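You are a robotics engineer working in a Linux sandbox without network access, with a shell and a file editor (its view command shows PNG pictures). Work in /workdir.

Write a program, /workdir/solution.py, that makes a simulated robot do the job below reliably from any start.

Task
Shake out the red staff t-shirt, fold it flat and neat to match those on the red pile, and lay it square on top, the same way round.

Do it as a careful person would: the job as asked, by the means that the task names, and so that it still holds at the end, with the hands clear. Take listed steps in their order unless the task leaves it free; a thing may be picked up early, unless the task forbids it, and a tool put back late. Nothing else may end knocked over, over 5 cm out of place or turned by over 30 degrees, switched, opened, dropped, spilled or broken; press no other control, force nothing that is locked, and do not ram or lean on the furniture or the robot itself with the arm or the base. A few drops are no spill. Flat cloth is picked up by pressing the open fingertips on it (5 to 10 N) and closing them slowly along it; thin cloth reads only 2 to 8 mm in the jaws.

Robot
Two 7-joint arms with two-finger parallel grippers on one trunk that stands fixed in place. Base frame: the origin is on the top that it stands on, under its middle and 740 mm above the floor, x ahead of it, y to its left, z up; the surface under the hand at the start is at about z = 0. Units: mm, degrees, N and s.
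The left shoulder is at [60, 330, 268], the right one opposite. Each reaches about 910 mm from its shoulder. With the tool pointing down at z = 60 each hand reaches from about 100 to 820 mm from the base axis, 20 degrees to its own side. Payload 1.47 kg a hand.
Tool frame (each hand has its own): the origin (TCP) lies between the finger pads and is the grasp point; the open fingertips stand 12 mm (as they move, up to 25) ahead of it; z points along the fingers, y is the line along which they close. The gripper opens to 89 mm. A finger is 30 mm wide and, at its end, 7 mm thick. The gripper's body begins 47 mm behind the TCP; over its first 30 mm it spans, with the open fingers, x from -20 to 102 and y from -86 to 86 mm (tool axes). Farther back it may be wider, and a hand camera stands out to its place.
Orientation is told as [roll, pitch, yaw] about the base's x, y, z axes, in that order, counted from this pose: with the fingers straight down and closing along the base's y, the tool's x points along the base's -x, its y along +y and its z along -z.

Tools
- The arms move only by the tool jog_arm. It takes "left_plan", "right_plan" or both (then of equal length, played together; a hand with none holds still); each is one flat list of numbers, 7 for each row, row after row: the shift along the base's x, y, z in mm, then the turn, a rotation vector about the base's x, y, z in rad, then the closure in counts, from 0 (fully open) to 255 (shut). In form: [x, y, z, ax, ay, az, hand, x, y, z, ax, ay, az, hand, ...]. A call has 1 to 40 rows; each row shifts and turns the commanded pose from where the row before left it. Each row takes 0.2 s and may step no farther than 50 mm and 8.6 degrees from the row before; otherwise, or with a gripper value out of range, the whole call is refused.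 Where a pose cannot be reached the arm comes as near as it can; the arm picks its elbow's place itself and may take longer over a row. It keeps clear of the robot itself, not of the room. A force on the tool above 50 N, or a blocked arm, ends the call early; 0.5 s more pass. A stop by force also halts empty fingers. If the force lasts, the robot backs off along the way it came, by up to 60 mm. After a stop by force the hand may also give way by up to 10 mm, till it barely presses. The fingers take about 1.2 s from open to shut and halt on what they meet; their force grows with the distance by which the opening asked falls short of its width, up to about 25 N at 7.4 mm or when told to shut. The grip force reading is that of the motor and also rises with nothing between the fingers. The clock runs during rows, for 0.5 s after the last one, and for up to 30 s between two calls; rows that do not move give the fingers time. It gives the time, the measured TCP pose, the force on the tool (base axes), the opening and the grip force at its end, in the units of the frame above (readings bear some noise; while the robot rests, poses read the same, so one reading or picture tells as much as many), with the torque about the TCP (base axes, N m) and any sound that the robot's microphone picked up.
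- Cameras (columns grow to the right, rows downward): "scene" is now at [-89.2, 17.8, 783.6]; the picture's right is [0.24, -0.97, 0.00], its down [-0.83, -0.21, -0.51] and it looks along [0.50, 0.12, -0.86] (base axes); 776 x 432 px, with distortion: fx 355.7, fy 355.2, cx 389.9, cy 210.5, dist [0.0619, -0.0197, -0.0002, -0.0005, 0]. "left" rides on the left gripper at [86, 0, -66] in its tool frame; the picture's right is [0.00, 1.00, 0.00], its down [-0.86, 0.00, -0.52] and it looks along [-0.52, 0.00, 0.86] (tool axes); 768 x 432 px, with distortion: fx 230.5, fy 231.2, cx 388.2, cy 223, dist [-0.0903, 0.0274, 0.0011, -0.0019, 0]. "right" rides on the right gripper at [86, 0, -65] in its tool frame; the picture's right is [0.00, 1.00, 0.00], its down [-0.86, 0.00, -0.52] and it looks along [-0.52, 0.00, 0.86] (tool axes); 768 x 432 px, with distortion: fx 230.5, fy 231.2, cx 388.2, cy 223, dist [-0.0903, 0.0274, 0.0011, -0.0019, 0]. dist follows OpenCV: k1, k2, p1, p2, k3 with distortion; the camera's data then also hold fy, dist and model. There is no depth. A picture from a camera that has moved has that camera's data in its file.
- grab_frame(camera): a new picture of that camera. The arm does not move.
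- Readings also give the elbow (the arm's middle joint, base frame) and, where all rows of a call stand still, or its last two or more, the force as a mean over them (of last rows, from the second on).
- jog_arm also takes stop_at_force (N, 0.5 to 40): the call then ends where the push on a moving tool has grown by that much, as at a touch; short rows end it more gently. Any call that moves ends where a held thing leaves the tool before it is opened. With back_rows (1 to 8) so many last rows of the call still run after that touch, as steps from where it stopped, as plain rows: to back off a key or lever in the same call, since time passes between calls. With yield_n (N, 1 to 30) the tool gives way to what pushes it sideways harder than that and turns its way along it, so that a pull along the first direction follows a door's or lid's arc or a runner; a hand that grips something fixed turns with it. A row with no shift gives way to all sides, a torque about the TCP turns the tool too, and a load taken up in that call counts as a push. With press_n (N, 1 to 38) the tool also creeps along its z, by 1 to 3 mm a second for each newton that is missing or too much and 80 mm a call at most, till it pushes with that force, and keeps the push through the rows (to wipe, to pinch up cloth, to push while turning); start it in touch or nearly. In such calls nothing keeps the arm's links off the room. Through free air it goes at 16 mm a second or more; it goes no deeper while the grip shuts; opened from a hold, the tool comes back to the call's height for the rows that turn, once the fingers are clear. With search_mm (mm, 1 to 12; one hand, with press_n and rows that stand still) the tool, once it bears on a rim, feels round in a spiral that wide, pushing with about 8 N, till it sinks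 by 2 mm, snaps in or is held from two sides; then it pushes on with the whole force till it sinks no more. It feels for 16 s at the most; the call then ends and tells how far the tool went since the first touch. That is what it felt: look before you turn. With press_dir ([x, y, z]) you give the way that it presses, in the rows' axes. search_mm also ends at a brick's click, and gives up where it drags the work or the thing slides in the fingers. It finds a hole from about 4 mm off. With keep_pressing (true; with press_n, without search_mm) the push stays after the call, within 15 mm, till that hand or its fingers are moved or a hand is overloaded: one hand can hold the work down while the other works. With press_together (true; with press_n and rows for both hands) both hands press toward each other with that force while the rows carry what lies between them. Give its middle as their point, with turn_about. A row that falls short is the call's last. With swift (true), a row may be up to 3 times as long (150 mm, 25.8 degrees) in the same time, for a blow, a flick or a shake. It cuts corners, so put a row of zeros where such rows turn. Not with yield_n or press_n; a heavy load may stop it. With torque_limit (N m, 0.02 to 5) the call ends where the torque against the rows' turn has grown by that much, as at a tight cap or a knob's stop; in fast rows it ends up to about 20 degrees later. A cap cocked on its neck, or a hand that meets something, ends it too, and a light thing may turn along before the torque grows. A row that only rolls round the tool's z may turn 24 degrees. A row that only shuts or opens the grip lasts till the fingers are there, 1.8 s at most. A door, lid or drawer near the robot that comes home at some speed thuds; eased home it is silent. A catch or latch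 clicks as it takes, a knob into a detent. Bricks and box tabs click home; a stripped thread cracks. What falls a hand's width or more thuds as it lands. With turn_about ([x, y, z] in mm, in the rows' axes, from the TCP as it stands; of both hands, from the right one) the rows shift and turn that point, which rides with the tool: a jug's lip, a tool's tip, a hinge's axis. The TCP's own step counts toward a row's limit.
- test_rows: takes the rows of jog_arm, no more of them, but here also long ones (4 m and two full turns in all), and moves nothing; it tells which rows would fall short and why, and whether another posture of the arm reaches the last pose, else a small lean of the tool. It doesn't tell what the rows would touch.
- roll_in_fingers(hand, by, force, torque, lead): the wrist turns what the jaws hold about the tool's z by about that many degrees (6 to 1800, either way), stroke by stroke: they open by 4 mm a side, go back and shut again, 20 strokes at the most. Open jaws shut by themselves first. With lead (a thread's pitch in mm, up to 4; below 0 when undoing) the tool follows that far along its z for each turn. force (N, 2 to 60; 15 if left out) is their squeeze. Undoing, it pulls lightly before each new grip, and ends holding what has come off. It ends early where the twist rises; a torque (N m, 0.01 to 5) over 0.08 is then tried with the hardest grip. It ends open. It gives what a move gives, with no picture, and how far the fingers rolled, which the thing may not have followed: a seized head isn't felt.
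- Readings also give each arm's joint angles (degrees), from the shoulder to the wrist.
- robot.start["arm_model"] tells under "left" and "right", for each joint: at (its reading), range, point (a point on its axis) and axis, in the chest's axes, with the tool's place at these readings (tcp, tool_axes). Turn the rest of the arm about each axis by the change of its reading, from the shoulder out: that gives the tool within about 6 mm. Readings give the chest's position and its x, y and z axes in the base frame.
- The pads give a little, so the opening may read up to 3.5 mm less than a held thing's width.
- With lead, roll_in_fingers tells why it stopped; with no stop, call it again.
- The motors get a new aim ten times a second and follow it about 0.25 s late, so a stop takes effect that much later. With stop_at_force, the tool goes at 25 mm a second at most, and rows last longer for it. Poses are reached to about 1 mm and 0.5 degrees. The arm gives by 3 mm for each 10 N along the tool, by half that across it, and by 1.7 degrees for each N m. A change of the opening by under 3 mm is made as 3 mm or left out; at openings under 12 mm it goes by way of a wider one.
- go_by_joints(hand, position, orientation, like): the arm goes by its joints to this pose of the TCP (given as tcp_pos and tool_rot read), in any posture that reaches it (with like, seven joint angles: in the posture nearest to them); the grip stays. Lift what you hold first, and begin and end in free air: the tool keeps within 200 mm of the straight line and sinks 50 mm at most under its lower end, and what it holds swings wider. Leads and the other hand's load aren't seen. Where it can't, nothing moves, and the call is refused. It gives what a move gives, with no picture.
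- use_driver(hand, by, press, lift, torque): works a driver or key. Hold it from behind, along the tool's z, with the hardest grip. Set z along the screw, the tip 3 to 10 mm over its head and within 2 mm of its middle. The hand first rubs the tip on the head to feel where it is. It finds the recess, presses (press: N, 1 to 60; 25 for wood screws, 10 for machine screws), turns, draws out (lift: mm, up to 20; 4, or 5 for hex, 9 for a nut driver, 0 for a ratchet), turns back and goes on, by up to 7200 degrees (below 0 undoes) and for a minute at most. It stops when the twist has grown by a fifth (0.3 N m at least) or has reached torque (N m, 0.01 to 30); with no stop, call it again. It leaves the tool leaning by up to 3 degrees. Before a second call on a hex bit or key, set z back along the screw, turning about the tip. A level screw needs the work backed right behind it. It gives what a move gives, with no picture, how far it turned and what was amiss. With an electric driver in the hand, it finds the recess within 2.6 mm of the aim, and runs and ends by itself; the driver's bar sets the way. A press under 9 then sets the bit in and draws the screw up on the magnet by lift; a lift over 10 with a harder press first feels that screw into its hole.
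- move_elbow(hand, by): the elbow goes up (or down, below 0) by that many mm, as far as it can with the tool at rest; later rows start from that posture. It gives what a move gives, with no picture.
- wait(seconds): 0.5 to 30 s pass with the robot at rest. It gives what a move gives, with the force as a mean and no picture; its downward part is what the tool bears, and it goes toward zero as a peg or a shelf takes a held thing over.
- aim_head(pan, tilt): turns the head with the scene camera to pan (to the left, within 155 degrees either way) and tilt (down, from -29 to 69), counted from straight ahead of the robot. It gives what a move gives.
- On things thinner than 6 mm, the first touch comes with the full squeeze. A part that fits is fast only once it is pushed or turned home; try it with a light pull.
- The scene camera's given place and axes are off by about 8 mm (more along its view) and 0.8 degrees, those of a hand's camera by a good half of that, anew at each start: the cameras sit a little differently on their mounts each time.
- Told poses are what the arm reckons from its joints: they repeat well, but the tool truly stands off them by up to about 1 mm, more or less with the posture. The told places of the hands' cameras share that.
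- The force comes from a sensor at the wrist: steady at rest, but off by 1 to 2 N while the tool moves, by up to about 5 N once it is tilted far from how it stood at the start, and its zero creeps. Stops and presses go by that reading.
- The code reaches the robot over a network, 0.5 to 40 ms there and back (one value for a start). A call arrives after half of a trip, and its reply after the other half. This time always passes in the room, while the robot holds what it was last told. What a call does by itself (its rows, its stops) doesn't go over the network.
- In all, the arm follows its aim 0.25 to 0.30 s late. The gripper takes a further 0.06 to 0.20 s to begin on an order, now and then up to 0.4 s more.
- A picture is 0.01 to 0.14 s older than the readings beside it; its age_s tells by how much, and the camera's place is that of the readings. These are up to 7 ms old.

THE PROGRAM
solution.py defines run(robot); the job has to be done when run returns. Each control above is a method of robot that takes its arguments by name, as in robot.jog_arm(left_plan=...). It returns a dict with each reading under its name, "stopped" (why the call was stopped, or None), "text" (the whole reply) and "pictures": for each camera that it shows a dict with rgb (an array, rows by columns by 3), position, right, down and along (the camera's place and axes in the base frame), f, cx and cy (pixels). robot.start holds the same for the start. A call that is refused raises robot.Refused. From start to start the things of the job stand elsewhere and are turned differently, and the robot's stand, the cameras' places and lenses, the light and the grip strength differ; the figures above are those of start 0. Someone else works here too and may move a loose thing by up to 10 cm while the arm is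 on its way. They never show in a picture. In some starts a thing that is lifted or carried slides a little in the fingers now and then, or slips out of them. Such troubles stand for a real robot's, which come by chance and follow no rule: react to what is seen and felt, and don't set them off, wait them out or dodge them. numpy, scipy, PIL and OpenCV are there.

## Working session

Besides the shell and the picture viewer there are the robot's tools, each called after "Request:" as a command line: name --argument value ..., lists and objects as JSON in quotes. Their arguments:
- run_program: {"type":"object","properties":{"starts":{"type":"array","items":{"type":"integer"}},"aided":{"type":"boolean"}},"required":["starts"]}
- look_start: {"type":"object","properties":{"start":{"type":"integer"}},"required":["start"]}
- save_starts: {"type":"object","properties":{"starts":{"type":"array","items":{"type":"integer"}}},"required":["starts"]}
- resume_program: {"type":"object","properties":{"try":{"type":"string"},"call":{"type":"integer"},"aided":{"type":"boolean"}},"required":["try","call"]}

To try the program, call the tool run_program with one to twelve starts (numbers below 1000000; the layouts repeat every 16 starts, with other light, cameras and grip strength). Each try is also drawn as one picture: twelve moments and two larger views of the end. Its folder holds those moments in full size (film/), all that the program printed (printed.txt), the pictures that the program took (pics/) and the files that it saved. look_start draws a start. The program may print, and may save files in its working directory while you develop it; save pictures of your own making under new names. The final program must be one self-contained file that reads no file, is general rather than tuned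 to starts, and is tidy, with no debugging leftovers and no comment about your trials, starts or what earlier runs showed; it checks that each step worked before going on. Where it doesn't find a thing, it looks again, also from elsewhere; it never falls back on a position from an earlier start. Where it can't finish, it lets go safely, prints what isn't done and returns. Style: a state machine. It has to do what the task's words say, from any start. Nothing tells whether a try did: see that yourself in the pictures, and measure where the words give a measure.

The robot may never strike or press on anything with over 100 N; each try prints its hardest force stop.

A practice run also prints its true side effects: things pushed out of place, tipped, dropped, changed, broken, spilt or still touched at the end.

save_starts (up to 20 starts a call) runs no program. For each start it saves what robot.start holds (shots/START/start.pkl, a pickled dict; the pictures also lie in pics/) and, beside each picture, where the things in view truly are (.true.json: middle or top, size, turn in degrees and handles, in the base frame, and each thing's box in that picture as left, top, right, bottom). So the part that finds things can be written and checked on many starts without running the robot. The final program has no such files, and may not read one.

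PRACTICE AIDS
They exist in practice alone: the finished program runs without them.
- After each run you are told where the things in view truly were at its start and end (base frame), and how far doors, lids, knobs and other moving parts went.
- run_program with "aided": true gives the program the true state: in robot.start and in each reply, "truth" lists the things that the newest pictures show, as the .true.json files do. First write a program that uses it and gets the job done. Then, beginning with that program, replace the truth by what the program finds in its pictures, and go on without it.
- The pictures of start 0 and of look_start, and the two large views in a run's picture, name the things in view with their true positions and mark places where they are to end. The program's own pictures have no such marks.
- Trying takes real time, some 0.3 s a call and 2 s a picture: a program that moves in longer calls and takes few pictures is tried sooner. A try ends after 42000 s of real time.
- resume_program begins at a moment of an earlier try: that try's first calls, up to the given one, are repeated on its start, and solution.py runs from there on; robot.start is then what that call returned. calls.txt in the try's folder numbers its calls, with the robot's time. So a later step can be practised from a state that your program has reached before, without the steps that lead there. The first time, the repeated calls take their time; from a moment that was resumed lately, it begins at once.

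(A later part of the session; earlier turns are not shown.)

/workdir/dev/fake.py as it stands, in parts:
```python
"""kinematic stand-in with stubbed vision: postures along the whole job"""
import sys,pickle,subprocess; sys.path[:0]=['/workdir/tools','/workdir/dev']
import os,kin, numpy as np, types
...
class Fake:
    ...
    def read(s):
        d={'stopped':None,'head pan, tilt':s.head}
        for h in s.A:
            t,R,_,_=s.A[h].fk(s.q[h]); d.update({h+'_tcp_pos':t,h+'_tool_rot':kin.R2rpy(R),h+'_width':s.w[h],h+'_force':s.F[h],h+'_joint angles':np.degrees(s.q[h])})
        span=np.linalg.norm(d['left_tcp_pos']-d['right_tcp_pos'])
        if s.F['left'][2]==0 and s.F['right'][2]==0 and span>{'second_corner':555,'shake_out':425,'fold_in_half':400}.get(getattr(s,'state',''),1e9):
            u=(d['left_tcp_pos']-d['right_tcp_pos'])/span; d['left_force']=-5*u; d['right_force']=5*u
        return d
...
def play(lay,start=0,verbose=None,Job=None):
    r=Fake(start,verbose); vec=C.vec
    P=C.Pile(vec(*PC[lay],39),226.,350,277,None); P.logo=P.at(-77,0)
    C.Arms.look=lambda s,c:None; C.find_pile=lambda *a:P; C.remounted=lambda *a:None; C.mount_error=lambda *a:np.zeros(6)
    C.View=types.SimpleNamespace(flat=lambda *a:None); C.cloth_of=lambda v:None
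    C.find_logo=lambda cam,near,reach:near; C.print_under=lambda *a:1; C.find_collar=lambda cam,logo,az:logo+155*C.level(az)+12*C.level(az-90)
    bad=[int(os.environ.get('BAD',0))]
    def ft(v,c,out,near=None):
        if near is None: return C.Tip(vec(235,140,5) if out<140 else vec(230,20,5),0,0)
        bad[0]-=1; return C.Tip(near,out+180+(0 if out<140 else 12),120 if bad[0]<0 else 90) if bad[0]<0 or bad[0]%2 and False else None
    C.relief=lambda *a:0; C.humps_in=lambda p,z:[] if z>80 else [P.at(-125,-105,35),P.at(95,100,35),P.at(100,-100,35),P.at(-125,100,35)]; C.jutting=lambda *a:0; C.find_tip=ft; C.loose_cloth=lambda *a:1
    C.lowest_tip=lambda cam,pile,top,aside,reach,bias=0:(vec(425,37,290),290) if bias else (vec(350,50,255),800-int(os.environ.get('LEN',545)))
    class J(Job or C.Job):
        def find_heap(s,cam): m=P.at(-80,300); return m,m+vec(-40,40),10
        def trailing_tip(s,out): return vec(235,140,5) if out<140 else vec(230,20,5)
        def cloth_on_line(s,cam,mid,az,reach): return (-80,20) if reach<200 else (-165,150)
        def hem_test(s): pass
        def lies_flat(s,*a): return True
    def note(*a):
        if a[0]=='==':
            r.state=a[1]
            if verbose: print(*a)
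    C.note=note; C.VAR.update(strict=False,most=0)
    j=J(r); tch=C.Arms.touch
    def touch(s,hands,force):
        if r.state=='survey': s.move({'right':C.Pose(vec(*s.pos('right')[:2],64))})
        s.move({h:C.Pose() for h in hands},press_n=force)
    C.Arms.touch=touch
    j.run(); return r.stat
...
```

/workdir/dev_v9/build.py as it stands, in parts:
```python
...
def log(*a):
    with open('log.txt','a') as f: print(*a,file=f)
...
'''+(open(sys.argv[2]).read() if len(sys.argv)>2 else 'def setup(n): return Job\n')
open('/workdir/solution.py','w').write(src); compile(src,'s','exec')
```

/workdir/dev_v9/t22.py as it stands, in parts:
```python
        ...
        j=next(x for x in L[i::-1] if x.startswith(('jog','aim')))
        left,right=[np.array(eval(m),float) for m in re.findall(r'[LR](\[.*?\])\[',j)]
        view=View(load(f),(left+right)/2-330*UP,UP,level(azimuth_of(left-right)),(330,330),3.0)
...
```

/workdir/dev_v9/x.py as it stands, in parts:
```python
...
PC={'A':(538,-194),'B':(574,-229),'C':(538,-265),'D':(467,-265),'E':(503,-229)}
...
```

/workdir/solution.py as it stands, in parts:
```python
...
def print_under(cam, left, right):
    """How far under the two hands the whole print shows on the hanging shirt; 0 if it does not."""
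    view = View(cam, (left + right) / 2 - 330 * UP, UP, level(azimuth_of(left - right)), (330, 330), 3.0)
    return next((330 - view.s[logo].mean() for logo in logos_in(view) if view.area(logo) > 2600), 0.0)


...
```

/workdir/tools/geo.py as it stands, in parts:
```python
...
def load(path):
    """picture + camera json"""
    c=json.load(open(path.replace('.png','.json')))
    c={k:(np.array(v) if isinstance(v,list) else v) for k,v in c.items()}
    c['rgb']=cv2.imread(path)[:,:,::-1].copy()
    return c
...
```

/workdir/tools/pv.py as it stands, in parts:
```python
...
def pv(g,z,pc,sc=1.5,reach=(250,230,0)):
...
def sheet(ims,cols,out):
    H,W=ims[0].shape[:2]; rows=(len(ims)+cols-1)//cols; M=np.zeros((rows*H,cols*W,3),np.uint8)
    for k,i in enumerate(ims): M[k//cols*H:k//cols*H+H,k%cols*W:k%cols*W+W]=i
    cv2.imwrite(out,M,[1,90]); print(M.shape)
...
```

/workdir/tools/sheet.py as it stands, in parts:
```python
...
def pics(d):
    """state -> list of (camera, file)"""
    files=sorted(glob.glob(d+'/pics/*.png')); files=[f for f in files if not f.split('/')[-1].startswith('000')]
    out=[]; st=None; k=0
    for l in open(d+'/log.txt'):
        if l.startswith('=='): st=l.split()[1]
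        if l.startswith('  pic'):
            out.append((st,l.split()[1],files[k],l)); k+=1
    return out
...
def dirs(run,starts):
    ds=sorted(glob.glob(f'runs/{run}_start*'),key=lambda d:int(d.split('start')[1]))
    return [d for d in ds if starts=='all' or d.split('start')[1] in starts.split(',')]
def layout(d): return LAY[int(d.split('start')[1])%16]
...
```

```bash
cd /workdir && sed -i 's/C.print_under=lambda \*a:1;/C.print_under=lambda *a:380;/' dev/fake.py && python dev/build.py final && python dev/fake.py | cut -c1-170 && BAD=4 python dev/fake.py | head -12 | cut -c1-170; awk 'length>120{print FILENAME": "FNR}' solution.py; python -m pyflakes solution.py 2>/dev/null; python - <<'EOF'
import sys; sys.path[:0]=['/workdir/tools','/workdir/dev']
from sheet import *
import importlib.util
sp=importlib.util.spec_from_file_location('sol','/workdir/solution.py'); S=importlib.util.module_from_spec(sp); sys.modules['sol']=S; sp.loader.exec_module(S)
o=[]
for run in ('042','043'):
  for d in dirs(run,'all'):
    L=open(d+'/log.txt').read().splitlines()
    for st,c,f,l in pics(d):
        if st!='shake_out': continue
        i=L.index(l.rstrip('\n')); j=next(x for x in L[i::-1] if x.startswith(('jog','aim')))
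        left,right=[np.array(eval(m),float) for m in re.findall(r'[LR](\[.*?\])\[',j)]
        o.append(round(S.print_under(load(f),left,right)))
print(o)
EOF
```

```text
The shirt lies folded on the pile.
The shirt lies folded on the pile.
The shirt lies folded on the pile.
The shirt lies folded on the pile.
The shirt lies folded on the pile.
survey         left  | e  0 z455 q1  67 m 21/7 | e  0 z455 q1  67 m 21/7 | e  0 z455 q1  67 m 21/7 | e  0 z455 q1  67 m 21/7 | e  0 z455 q1  67 m 21/7
survey         right | e  0 z481 q1  64 m  9/7 | e  0 z475 q1  66 m  9/7 | e  0 z483 q1  61 m  9/7 | e  0 z488 q1  57 m  9/7 | e  0 z486 q1  57 m  9/7
grab           right | e  0 z527 q1  55 m 43/7 | e  0 z530 q1  49 m 37/7 | e  0 z548 q1  49 m 38/7 | e  0 z557 q1  57 m 44/4 | e  0 z545 q1  56 m 44/7
hang           left  | e  0 z482 q1  39 m 27/7 | e  0 z482 q1  39 m 27/7 | e  0 z482 q1  39 m 27/7 | e  0 z482 q1  39 m 27/7 | e  0 z482 q1  39 m 27/7
hang           right | e  0 z533 q1  60 m 43/7 | e  0 z537 q1  57 m 37/7 | e  0 z553 q1  53 m 38/7 | e  0 z557 q1  57 m 45/7 | e  0 z550 q1  57 m 44/7
first_corner   left  | e  0 z492 q1  35 m 12/4 | e  0 z492 q1  35 m 12/4 | e  0 z492 q1  35 m 12/4 | e  0 z492 q1  35 m 12/4 | e  0 z492 q1  35 m 12/4
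first_corner   right | e  0 z537 q1  77 m 29/7 | e  0 z537 q1  73 m 28/7 | e  0 z538 q1  68 m 26/7 | e  0 z538 q1  69 m 26/7 | e  0 z537 q1  73 m 28/7
second_corner  left  | e  0 z471 q1  29 m 44/4 | e  0 z471 q1  29 m 44/4 | e  0 z471 q1  29 m 44/4 | e  0 z471 q1  29 m 44/4 | e  0 z471 q1  29 m 44/4
second_corner  right | e  0 z457 q1 128 m 21/7 | e  0 z460 q1 132 m 20/7 | e  0 z463 q1 122 m 11/7 | e  0 z463 q1  92 m 15/7 | e  0 z460 q1 113 m 20/7
shake_out      left  | e  0 z495 q1  22 m 52/4 | e  0 z495 q1  22 m 52/4 | e  0 z495 q1  22 m 52/4 | e  0 z495 q1  22 m 52/4 | e  0 z495 q1  22 m 52/4
shake_out      right | e  0 z494 q1  20 m 34/4 | e  0 z494 q1  20 m 34/4 | e  0 z494 q1  20 m 34/4 | e  0 z494 q1  20 m 34/4 | e  0 z494 q1  20 m 34/4
spread         left  | e  0 z524 q1  16 m 46/4 | e  0 z522 q1  17 m 54/4 | e  0 z514 q1  17 m 50/4 | e  0 z489 q1  17 m 38/4 | e  0 z510 q1  16 m 42/4
spread         right | e  0 z383 q1  31 m 26/7 | e  0 z343 q1  31 m 21/7 | e  0 z397 q1  32 m 18/7 | e  0 z418 q1  33 m 17/7 | e  0 z407 q1  32 m 22/7
fold_in_half   left  | e  0 z545 q1  54 m 35/4 | e  0 z529 q1  58 m 43/4 | e  0 z533 q1  65 m 42/4 | e  0 z541 q1  72 m 34/4 | e  0 z542 q1  63 m 34/4
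fold_in_half   right | e  0 z409 q1  23 m 29/7 | e  0 z412 q1  18 m 24/7 | e  0 z405 q1  15 m 19/7 | e  0 z477 q1  18 m 20/7 | e  0 z436 q1  21 m 25/7
fold_sides     left  | e  0 z526 q1  47 m 35/4 | e  0 z506 q1  42 m 43/4 | e  0 z509 q1  50 m 42/4 | e  0 z529 q1  65 m 35/4 | e  0 z528 q1  56 m 34/4
fold_sides     right | e  0 z545 q1  31 m 21/4 | e  0 z549 q1  26 m 21/4 | e  0 z519 q1  23 m 12/4 | e  0 z459 q1  27 m  3/4 | e  0 z514 q1  29 m 12/4
lay_on_pile    left  | e  0 z412 q1  56 m 26/7 | e  0 z348 q1  45 m 46/7 | e  0 z355 q1  50 m 50/4 | e  0 z426 q1  66 m 39/4 | e  0 z424 q1  57 m 41/4
lay_on_pile    right | e  0 z531 q1  28 m 26/4 | e  0 z537 q1  22 m 26/4 | e  0 z508 q1  14 m 15/4 | e  0 z454 q1  29 m  4/4 | e  0 z498 q1  26 m 15/4
pat            left  | e  0 z477 q1  49 m 21/4 | e  0 z519 q1  37 m 27/4 | e  0 z508 q1  40 m 25/4 | e  0 z451 q1  51 m 18/4 | e  0 z459 q1  51 m 19/4
pat            right | e  0 z432 q1  44 m 30/4 | e  0 z426 q1  37 m 29/4 | e  0 z444 q1  38 m 19/4 | e  0 z492 q1  53 m 11/4 | e  0 z466 q1  48 m 20/4
inspect        right | e  0 z504 q1  42 m  3/7 | e  0 z503 q1  35 m  3/7 | e  0 z508 q1  36 m  1/7 | e  0 z481 q1  52 m 11/7 | e  0 z494 q1  47 m  7/7
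inspect        left  | e  0 z472 q1  39 m 19/7 | e  0 z487 q1  33 m 15/7 | e  0 z480 q1  40 m 20/7 | e  0 z439 q1  58 m 18/4 | e  0 z454 q1  48 m 19/4
The shirt lies folded on the pile.
The shirt lies folded on the pile.
The shirt lies folded on the pile.
The shirt lies folded on the pile.
The shirt lies folded on the pile.
survey         left  | e  0 z455 q1  67 m 21/7 | e  0 z455 q1  67 m 21/7 | e  0 z455 q1  67 m 21/7 | e  0 z455 q1  67 m 21/7 | e  0 z455 q1  67 m 21/7
survey         right | e  0 z481 q1  64 m  9/7 | e  0 z475 q1  66 m  9/7 | e  0 z483 q1  61 m  9/7 | e  0 z488 q1  57 m  9/7 | e  0 z486 q1  57 m  9/7
grab           right | e  0 z527 q1  55 m 43/7 | e  0 z530 q1  49 m 37/7 | e  0 z548 q1  49 m 38/7 | e  0 z557 q1  57 m 44/4 | e  0 z545 q1  56 m 44/7
hang           left  | e  0 z482 q1  39 m 14/4 | e  0 z482 q1  39 m 14/4 | e  0 z482 q1  39 m 14/4 | e  0 z482 q1  39 m 14/4 | e  0 z482 q1  39 m 14/4
hang           right | e  0 z533 q1  76 m 43/7 | e  0 z537 q1  76 m 37/7 | e  0 z553 q1  76 m 38/7 | e  0 z557 q1  76 m 45/7 | e  0 z550 q1  76 m 44/7
first_corner   left  | e  0 z492 q1  50 m 12/4 | e  0 z492 q1  50 m 12/4 | e  0 z492 q1  50 m 12/4 | e  0 z492 q1  50 m 12/4 | e  0 z492 q1  50 m 12/4
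first_corner   right | e  0 z537 q1  70 m 26/7 | e  0 z537 q1  70 m 26/7 | e  0 z537 q1  70 m 26/7 | e  0 z537 q1  70 m 26/7 | e  0 z537 q1  70 m 26/7
[379, 372, 389, 372, 374, 381, 379, 370, 359, 342, 384, 372, 381, 379, 364, 368, 372, 369, 368, 367, 367, 382, 354, 371, 389, 398, 355, 381, 423, 409, 402, 0, 0, 0, 0, 379, 0, 0, 124, 295, 0, 370, 169]
```

Request:
run_program --starts '[320,321,322,323,324,325,326,327,328,329,330,331]' --aided false

```text
start 320: the program ran to its end; ended at 243 s after 138 calls; force stops 0; side effects: none; picture: runs/045_start320/film.png
truly, at the start (base frame, mm): red staff t-shirt middle [350.0, 86.0, 46.0], its own corners (two of the hem, then the upper outer ends) [[355.0, -21.0, 2.0], [357.0, 16.0, 1.0], [428.0, 18.0, 30.0], [416.0, 12.0, 4.0]], the middle of its top edge [344.0, 148.0, 80.0], 12% lying open; folded staff t-shirt middle [538.0, -194.0, 29.0], turned 136.0 degrees; folded staff t-shirt middle [537.0, -201.0, 9.0], turned 134.0 degrees
truly, at the end (base frame, mm): red staff t-shirt middle [534.0, -189.0, 50.0], its own corners (two of the hem, then the upper outer ends) [[498.0, -333.0, 45.0], [428.0, -228.0, 50.0], [486.0, -284.0, 49.0], [465.0, -194.0, 41.0]], the middle of its top edge [402.0, -324.0, 41.0], 30% lying open; laundry basket middle [286.0, -463.0, 45.0], turned 135.0 degrees
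The shirt lies folded on the pile.

start 321: the program ran to its end; ended at 235 s after 137 calls; force stops 0; side effects: none; picture: runs/045_start321/film.png
truly, at the start (base frame, mm): red staff t-shirt middle [433.0, 37.0, 46.0], its own corners (two of the hem, then the upper outer ends) [[473.0, -62.0, 2.0], [463.0, -27.0, 1.0], [530.0, -2.0, 30.0], [519.0, -12.0, 4.0]], the middle of its top edge [406.0, 94.0, 79.0], 12% lying open; folded staff t-shirt middle [574.0, -229.0, 29.0], turned 136.0 degrees; folded staff t-shirt middle [573.0, -236.0, 9.0], turned 134.0 degrees
truly, at the end (base frame, mm): red staff t-shirt middle [583.0, -216.0, 49.0], its own corners (two of the hem, then the upper outer ends) [[525.0, -335.0, 41.0], [465.0, -273.0, 42.0], [545.0, -277.0, 44.0], [522.0, -225.0, 40.0]], the middle of its top edge [456.0, -349.0, 41.0], 30% lying open; laundry basket middle [322.0, -499.0, 45.0], turned 135.0 degrees
The shirt lies folded on the pile.

start 322: the program ran to its end; ended at 286 s after 161 calls; force stops 0; side effects: none; picture: runs/045_start322/film.png
truly, at the start (base frame, mm): red staff t-shirt middle [337.0, 5.0, 46.0], its own corners (two of the hem, then the upper outer ends) [[350.0, -101.0, 2.0], [349.0, -64.0, 1.0], [420.0, -58.0, 30.0], [408.0, -65.0, 4.0]], the middle of its top edge [327.0, 66.0, 80.0], 12% lying open; folded staff t-shirt middle [538.0, -265.0, 29.0], turned 136.0 degrees; folded staff t-shirt middle [537.0, -272.0, 9.0], turned 134.0 degrees; laundry basket middle [286.0, -534.0, 45.0], turned 135.0 degrees
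truly, at the end (base frame, mm): red staff t-shirt middle [550.0, -250.0, 51.0], its own corners (two of the hem, then the upper outer ends) [[470.0, -323.0, 43.0], [381.0, -299.0, 41.0], [528.0, -313.0, 51.0], [481.0, -269.0, 40.0]], the middle of its top edge [426.0, -381.0, 41.0], 28% lying open; laundry basket middle [286.0, -534.0, 45.0], turned 135.0 degrees; folded staff t-shirt middle [538.0, -265.0, 29.0], turned 136.0 degrees
The shirt lies folded on the pile.

start 323: the program ran to its end; ended at 228 s after 131 calls; force stops 0; side effects: none; picture: runs/045_start323/film.png
truly, at the start (base frame, mm): red staff t-shirt middle [275.0, 6.0, 46.0], its own corners (two of the hem, then the upper outer ends) [[284.0, -100.0, 2.0], [285.0, -64.0, 1.0], [356.0, -60.0, 30.0], [343.0, -67.0, 4.0]], the middle of its top edge [268.0, 68.0, 80.0], 12% lying open; folded staff t-shirt middle [467.0, -265.0, 29.0], turned 136.0 degrees; folded staff t-shirt middle [467.0, -272.0, 9.0], turned 134.0 degrees; laundry basket middle [216.0, -534.0, 45.0], turned 135.0 degrees
truly, at the end (base frame, mm): red staff t-shirt middle [472.0, -252.0, 50.0], its own corners (two of the hem, then the upper outer ends) [[401.0, -342.0, 46.0], [352.0, -282.0, 44.0], [442.0, -331.0, 56.0], [424.0, -278.0, 40.0]], the middle of its top edge [348.0, -400.0, 41.0], 30% lying open; laundry basket middle [216.0, -534.0, 45.0], turned 135.0 degrees; folded staff t-shirt middle [468.0, -265.0, 29.0], turned 136.0 degrees; folded staff t-shirt middle [467.0, -272.0, 9.0], turned 134.0 degrees
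The shirt lies folded on the pile.

start 324: the program ran to its end; ended at 246 s after 137 calls; force stops 0; side effects: none; picture: runs/045_start324/film.png
truly, at the start (base frame, mm): red staff t-shirt middle [343.0, 74.0, 46.0], its own corners (two of the hem, then the upper outer ends) [[370.0, -29.0, 2.0], [365.0, 7.0, 1.0], [434.0, 23.0, 30.0], [423.0, 14.0, 4.0]], the middle of its top edge [325.0, 133.0, 80.0], 12% lying open; folded staff t-shirt middle [538.0, -194.0, 29.0], turned 136.0 degrees; folded staff t-shirt middle [537.0, -201.0, 9.0], turned 134.0 degrees
truly, at the end (base frame, mm): red staff t-shirt middle [554.0, -180.0, 50.0], its own corners (two of the hem, then the upper outer ends) [[491.0, -276.0, 43.0], [428.0, -222.0, 45.0], [522.0, -271.0, 52.0], [494.0, -193.0, 40.0]], the middle of its top edge [428.0, -314.0, 41.0], 30% lying open; laundry basket middle [286.0, -463.0, 45.0], turned 135.0 degrees
The shirt lies folded on the pile.

start 325: the program ran to its end; ended at 243 s after 138 calls; force stops 0; side effects: none; picture: runs/045_start325/film.png
truly, at the start (base frame, mm): red staff t-shirt middle [344.0, 85.0, 46.0], its own corners (two of the hem, then the upper outer ends) [[350.0, -22.0, 2.0], [352.0, 15.0, 1.0], [423.0, 17.0, 30.0], [411.0, 11.0, 4.0]], the middle of its top edge [338.0, 146.0, 80.0], 12% lying open; folded staff t-shirt middle [538.0, -194.0, 29.0], turned 136.0 degrees; folded staff t-shirt middle [537.0, -201.0, 9.0], turned 134.0 degrees; laundry basket middle [286.0, -463.0, 45.0], turned 135.0 degrees
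truly, at the end (base frame, mm): red staff t-shirt middle [548.0, -184.0, 51.0], its own corners (two of the hem, then the upper outer ends) [[475.0, -254.0, 49.0], [399.0, -200.0, 48.0], [525.0, -250.0, 51.0], [484.0, -225.0, 40.0]], the middle of its top edge [417.0, -314.0, 41.0], 29% lying open; laundry basket middle [286.0, -463.0, 45.0], turned 135.0 degrees
The shirt lies folded on the pile.

start 326: the program ran to its end; ended at 247 s after 144 calls; force stops 0; side effects: none; picture: runs/045_start326/film.png
truly, at the start (base frame, mm): red staff t-shirt middle [303.0, 53.0, 47.0], its own corners (two of the hem, then the upper outer ends) [[366.0, -34.0, 2.0], [347.0, -2.0, 1.0], [406.0, 39.0, 30.0], [399.0, 26.0, 4.0]], the middle of its top edge [264.0, 101.0, 81.0], 12% lying open; folded staff t-shirt middle [538.0, -194.0, 29.0], turned 136.0 degrees; folded staff t-shirt middle [537.0, -201.0, 9.0], turned 134.0 degrees
truly, at the end (base frame, mm): red staff t-shirt middle [546.0, -178.0, 52.0], its own corners (two of the hem, then the upper outer ends) [[446.0, -211.0, 48.0], [377.0, -188.0, 44.0], [521.0, -222.0, 49.0], [469.0, -222.0, 40.0]], the middle of its top edge [430.0, -314.0, 41.0], 27% lying open; laundry basket middle [286.0, -463.0, 45.0], turned 135.0 degrees
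The shirt lies folded on the pile.

start 327: the program ran to its end; ended at 239 s after 139 calls; force stops 0; side effects: none; picture: runs/045_start327/film.png
truly, at the start (base frame, mm): red staff t-shirt middle [309.0, 57.0, 46.0], its own corners (two of the hem, then the upper outer ends) [[347.0, -43.0, 2.0], [337.0, -7.0, 1.0], [405.0, 16.0, 30.0], [395.0, 6.0, 4.0]], the middle of its top edge [285.0, 114.0, 80.0], 12% lying open; folded staff t-shirt middle [538.0, -194.0, 29.0], turned 136.0 degrees; folded staff t-shirt middle [537.0, -201.0, 9.0], turned 134.0 degrees; laundry basket middle [286.0, -463.0, 45.0], turned 135.0 degrees
truly, at the end (base frame, mm): red staff t-shirt middle [539.0, -187.0, 50.0], its own corners (two of the hem, then the upper outer ends) [[479.0, -314.0, 45.0], [424.0, -212.0, 53.0], [519.0, -250.0, 45.0], [449.0, -206.0, 43.0]], the middle of its top edge [399.0, -312.0, 41.0], 30% lying open; laundry basket middle [286.0, -463.0, 45.0], turned 135.0 degrees
The shirt lies folded on the pile.

start 328: the program ran to its end; ended at 242 s after 139 calls; force stops 0; side effects: none; picture: runs/045_start328/film.png
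truly, at the start (base frame, mm): red staff t-shirt middle [327.0, 61.0, 46.0], its own corners (two of the hem, then the upper outer ends) [[332.0, -46.0, 2.0], [334.0, -10.0, 1.0], [406.0, -8.0, 30.0], [393.0, -14.0, 4.0]], the middle of its top edge [321.0, 122.0, 80.0], 12% lying open; folded staff t-shirt middle [538.0, -194.0, 29.0], turned 136.0 degrees; folded staff t-shirt middle [537.0, -201.0, 9.0], turned 134.0 degrees
truly, at the end (base frame, mm): red staff t-shirt middle [538.0, -190.0, 50.0], its own corners (two of the hem, then the upper outer ends) [[475.0, -307.0, 45.0], [424.0, -250.0, 50.0], [514.0, -263.0, 49.0], [449.0, -201.0, 40.0]], the middle of its top edge [398.0, -313.0, 40.0], 29% lying open; laundry basket middle [286.0, -463.0, 45.0], turned 135.0 degrees
The shirt lies folded on the pile.

start 329: the program ran to its end; ended at 243 s after 131 calls; force stops 0; side effects: none; picture: runs/045_start329/film.png
truly, at the start (base frame, mm): red staff t-shirt middle [287.0, 7.0, 46.0], its own corners (two of the hem, then the upper outer ends) [[311.0, -97.0, 2.0], [307.0, -61.0, 1.0], [377.0, -46.0, 30.0], [365.0, -55.0, 4.0]], the middle of its top edge [270.0, 67.0, 80.0], 12% lying open; folded staff t-shirt middle [467.0, -265.0, 29.0], turned 136.0 degrees; folded staff t-shirt middle [467.0, -272.0, 9.0], turned 134.0 degrees
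truly, at the end (base frame, mm): red staff t-shirt middle [466.0, -261.0, 50.0], its own corners (two of the hem, then the upper outer ends) [[396.0, -393.0, 41.0], [346.0, -284.0, 44.0], [448.0, -328.0, 45.0], [400.0, -276.0, 40.0]], the middle of its top edge [329.0, -373.0, 41.0], 30% lying open; laundry basket middle [216.0, -534.0, 45.0], turned 135.0 degrees; folded staff t-shirt middle [468.0, -265.0, 29.0], turned 136.0 degrees; folded staff t-shirt middle [467.0, -272.0, 9.0], turned 134.0 degrees
The shirt lies folded on the pile.

start 330: the program ran to its end; ended at 253 s after 149 calls; force stops 0; side effects: none; picture: runs/045_start330/film.png
truly, at the start (base frame, mm): red staff t-shirt middle [352.0, 38.0, 46.0], its own corners (two of the hem, then the upper outer ends) [[388.0, -62.0, 2.0], [379.0, -27.0, 1.0], [447.0, -5.0, 30.0], [436.0, -14.0, 4.0]], the middle of its top edge [328.0, 96.0, 79.0], 12% lying open; folded staff t-shirt middle [503.0, -229.0, 29.0], turned 136.0 degrees; folded staff t-shirt middle [502.0, -236.0, 9.0], turned 134.0 degrees
truly, at the end (base frame, mm): red staff t-shirt middle [511.0, -215.0, 50.0], its own corners (two of the hem, then the upper outer ends) [[422.0, -298.0, 41.0], [347.0, -255.0, 41.0], [502.0, -279.0, 48.0], [434.0, -251.0, 40.0]], the middle of its top edge [387.0, -343.0, 41.0], 28% lying open; laundry basket middle [251.0, -499.0, 45.0], turned 135.0 degrees; folded staff t-shirt middle [503.0, -229.0, 29.0], turned 136.0 degrees
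The shirt lies folded on the pile.

start 331: the program ran to its end; ended at 280 s after 158 calls; force stops 0; side effects: none; picture: runs/045_start331/film.png
truly, at the start (base frame, mm): red staff t-shirt middle [322.0, 81.0, 46.0], its own corners (two of the hem, then the upper outer ends) [[350.0, -22.0, 2.0], [344.0, 14.0, 1.0], [414.0, 31.0, 30.0], [402.0, 22.0, 4.0]], the middle of its top edge [303.0, 139.0, 80.0], 12% lying open; folded staff t-shirt middle [538.0, -194.0, 29.0], turned 136.0 degrees; folded staff t-shirt middle [537.0, -201.0, 9.0], turned 134.0 degrees
truly, at the end (base frame, mm): red staff t-shirt middle [541.0, -179.0, 51.0], its own corners (two of the hem, then the upper outer ends) [[441.0, -265.0, 41.0], [387.0, -237.0, 50.0], [523.0, -239.0, 54.0], [482.0, -211.0, 40.0]], the middle of its top edge [431.0, -311.0, 41.0], 27% lying open; laundry basket middle [286.0, -463.0, 45.0], turned 135.0 degrees
The shirt lies folded on the pile.
```

```bash
cd /workdir && cp solution.py final_v10.py && cat tools/pv.py && cat > dev/t24.py <<'EOF'
"""end views of a tidy run"""
import sys; sys.path[:0]=['/workdir/tools','/workdir/dev']
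from sheet import *
run,k,out=sys.argv[1],int(sys.argv[2]),sys.argv[3]; ims=[]
for d in dirs(run,'all'):
    f=sorted(glob.glob(d+'/pics/*_right.png'))[k]
    ims.append(pv(f,58.,PC[layout(d)],0.8,(230,200,10)))
sheet(ims,6,out)
EOF
python dev/t24.py 045 -2 viz/c.png; python dev/t24.py 045 -1 viz/d.png; ls runs/045_start326/film
```

```text
import sys,glob,cv2,numpy as np
sys.path[:0]=['/workdir/tools','/workdir/dev']
from geo import load
from x import *
# usage: pv.py out cols z layout|x,y,az scale reachS,reachT[,offT] files...   view in pile axes (collar down), pile outline drawn
def pv(g,z,pc,sc=1.5,reach=(250,230,0)):
    c=load(g); P=Pile(vec(pc[0],pc[1],z),pc[2] if len(pc)>2 else 226.,372,286,None); o=reach[2] if len(reach)>2 else 0
    v=View(c,P.at(0,o),level(P.azimuth),-level(P.azimuth-90),reach[:2],1/sc)
    im=np.clip((v.rgb-4)*1.25,0,255).astype(np.uint8)[:,:,::-1].copy()
    px=lambda s,t:(int((reach[1]-t+o)*sc),int((reach[0]+s)*sc))
    ov=im.copy(); cv2.polylines(ov,[np.array([px(-186,143),px(-186,-143),px(153,-143),px(186,-70),px(186,70),px(153,143)])],True,(0,255,0),1)
    for s in range(-200,201,100):
        for t in range(-200,501,100): cv2.drawMarker(ov,px(s,t),(0,255,255),0,8)
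    im=cv2.addWeighted(im,.4,ov,.6,0); p=g.split('/')
    cv2.putText(im,p[1].split('start')[-1]+'/'+p[-1][:-4],(4,14),0,0.5,(0,255,255),1); return im
def sheet(ims,cols,out):
    H,W=ims[0].shape[:2]; rows=(len(ims)+cols-1)//cols; M=np.zeros((rows*H,cols*W,3),np.uint8)
    for k,i in enumerate(ims): M[k//cols*H:k//cols*H+H,k%cols*W:k%cols*W+W]=i
    cv2.imwrite(out,M,[1,90]); print(M.shape)
if __name__=='__main__':
    out,cols,z,lay,sc,reach=sys.argv[1:7]
    pc=PC[lay] if lay in PC else list(map(float,lay.split(',')))
    sheet([pv(g,float(z),pc,float(sc),tuple(map(int,reach.split(',')))) for a in sys.argv[7:] for g in sorted(glob.glob(a))],int(cols),out)
(738, 1926, 3)
(738, 1926, 3)
00_0s.png
01_10s.png
02_29s.png
03_43s.png
04_63s.png
05_79s.png
06_103s.png
07_116s.png
08_153s.png
09_172s.png
10_214s.png
11_247s.png
```

View /workdir/viz/c.png

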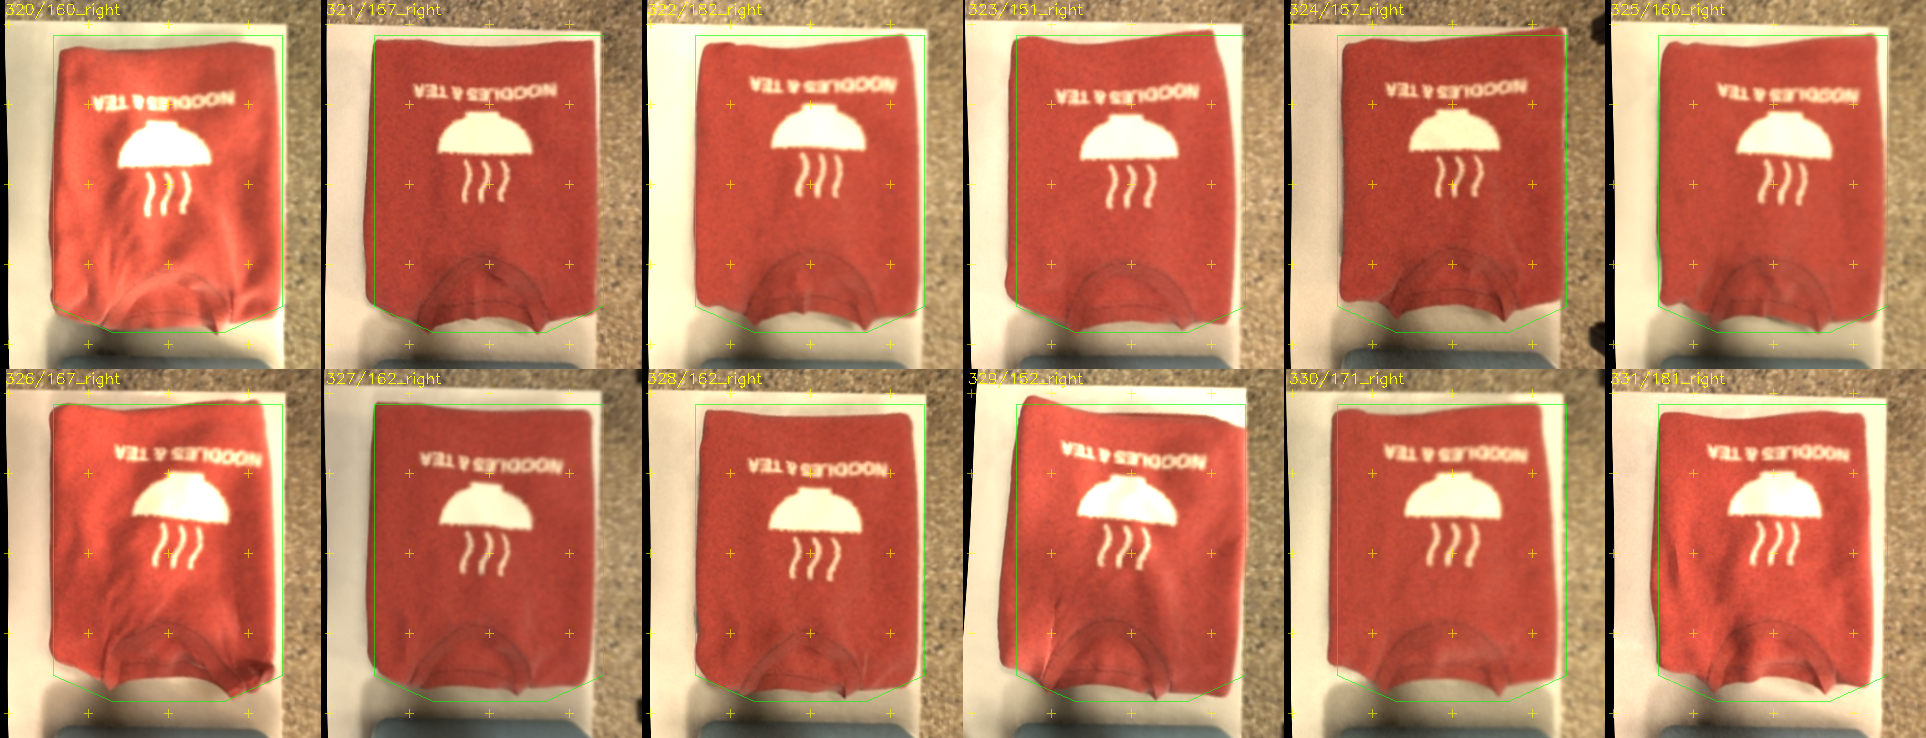

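View /workdir/viz/d.png

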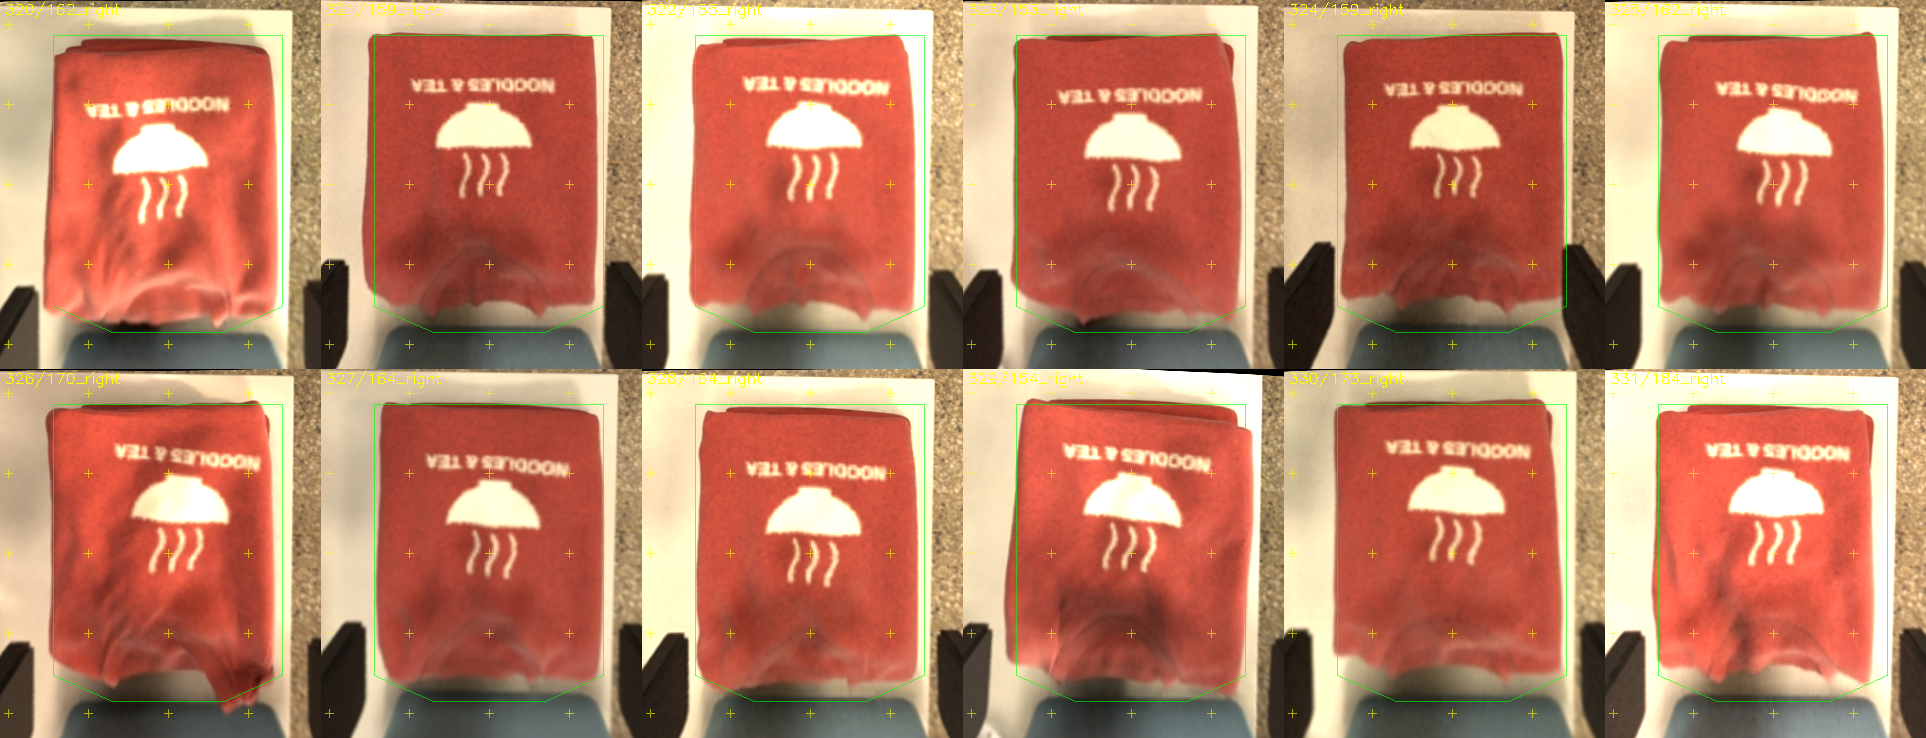

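```bash
cd /workdir && cmp solution.py final_v10.py && echo same && ls runs | tail -15 && ls runs/045_start326 runs/045_start326/pics | head -80 && cat runs/045_start326/printed.txt && cat dev/t24.py
```

```text
same
044_start317
044_start318
044_start319
045_start320
045_start321
045_start322
045_start323
045_start324
045_start325
045_start326
045_start327
045_start328
045_start329
045_start330
045_start331
runs/045_start326:
calls.txt
film
film.png
pics
printed.txt
solution.py

runs/045_start326/pics:
000_left.json
000_left.png
000_right.json
000_right.png
000_scene.json
000_scene.png
005_scene.json
005_scene.png
007_right.json
007_right.png
010_right.json
010_right.png
012_right.json
012_right.png
015_right.json
015_right.png
024_scene.json
024_scene.png
025_scene.json
025_scene.png
028_right.json
028_right.png
034_left.json
034_left.png
037_scene.json
037_scene.png
039_left.json
039_left.png
056_scene.json
056_scene.png
062_scene.json
062_scene.png
064_right.json
064_right.png
085_scene.json
085_scene.png
088_scene.json
088_scene.png
095_right.json
095_right.png
096_left.json
096_left.png
114_right.json
114_right.png
122_scene.json
122_scene.png
129_right.json
129_right.png
132_right.json
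132_right.png
149_right.json
149_right.png
151_right.json
151_right.png
167_right.json
167_right.png
170_right.json
170_right.png
The shirt lies folded on the pile.
"""end views of a tidy run"""
import sys; sys.path[:0]=['/workdir/tools','/workdir/dev']
from sheet import *
run,k,out=sys.argv[1],int(sys.argv[2]),sys.argv[3]; ims=[]
for d in dirs(run,'all'):
    f=sorted(glob.glob(d+'/pics/*_right.png'))[k]
    ims.append(pv(f,58.,PC[layout(d)],0.8,(230,200,10)))
sheet(ims,6,out)
```

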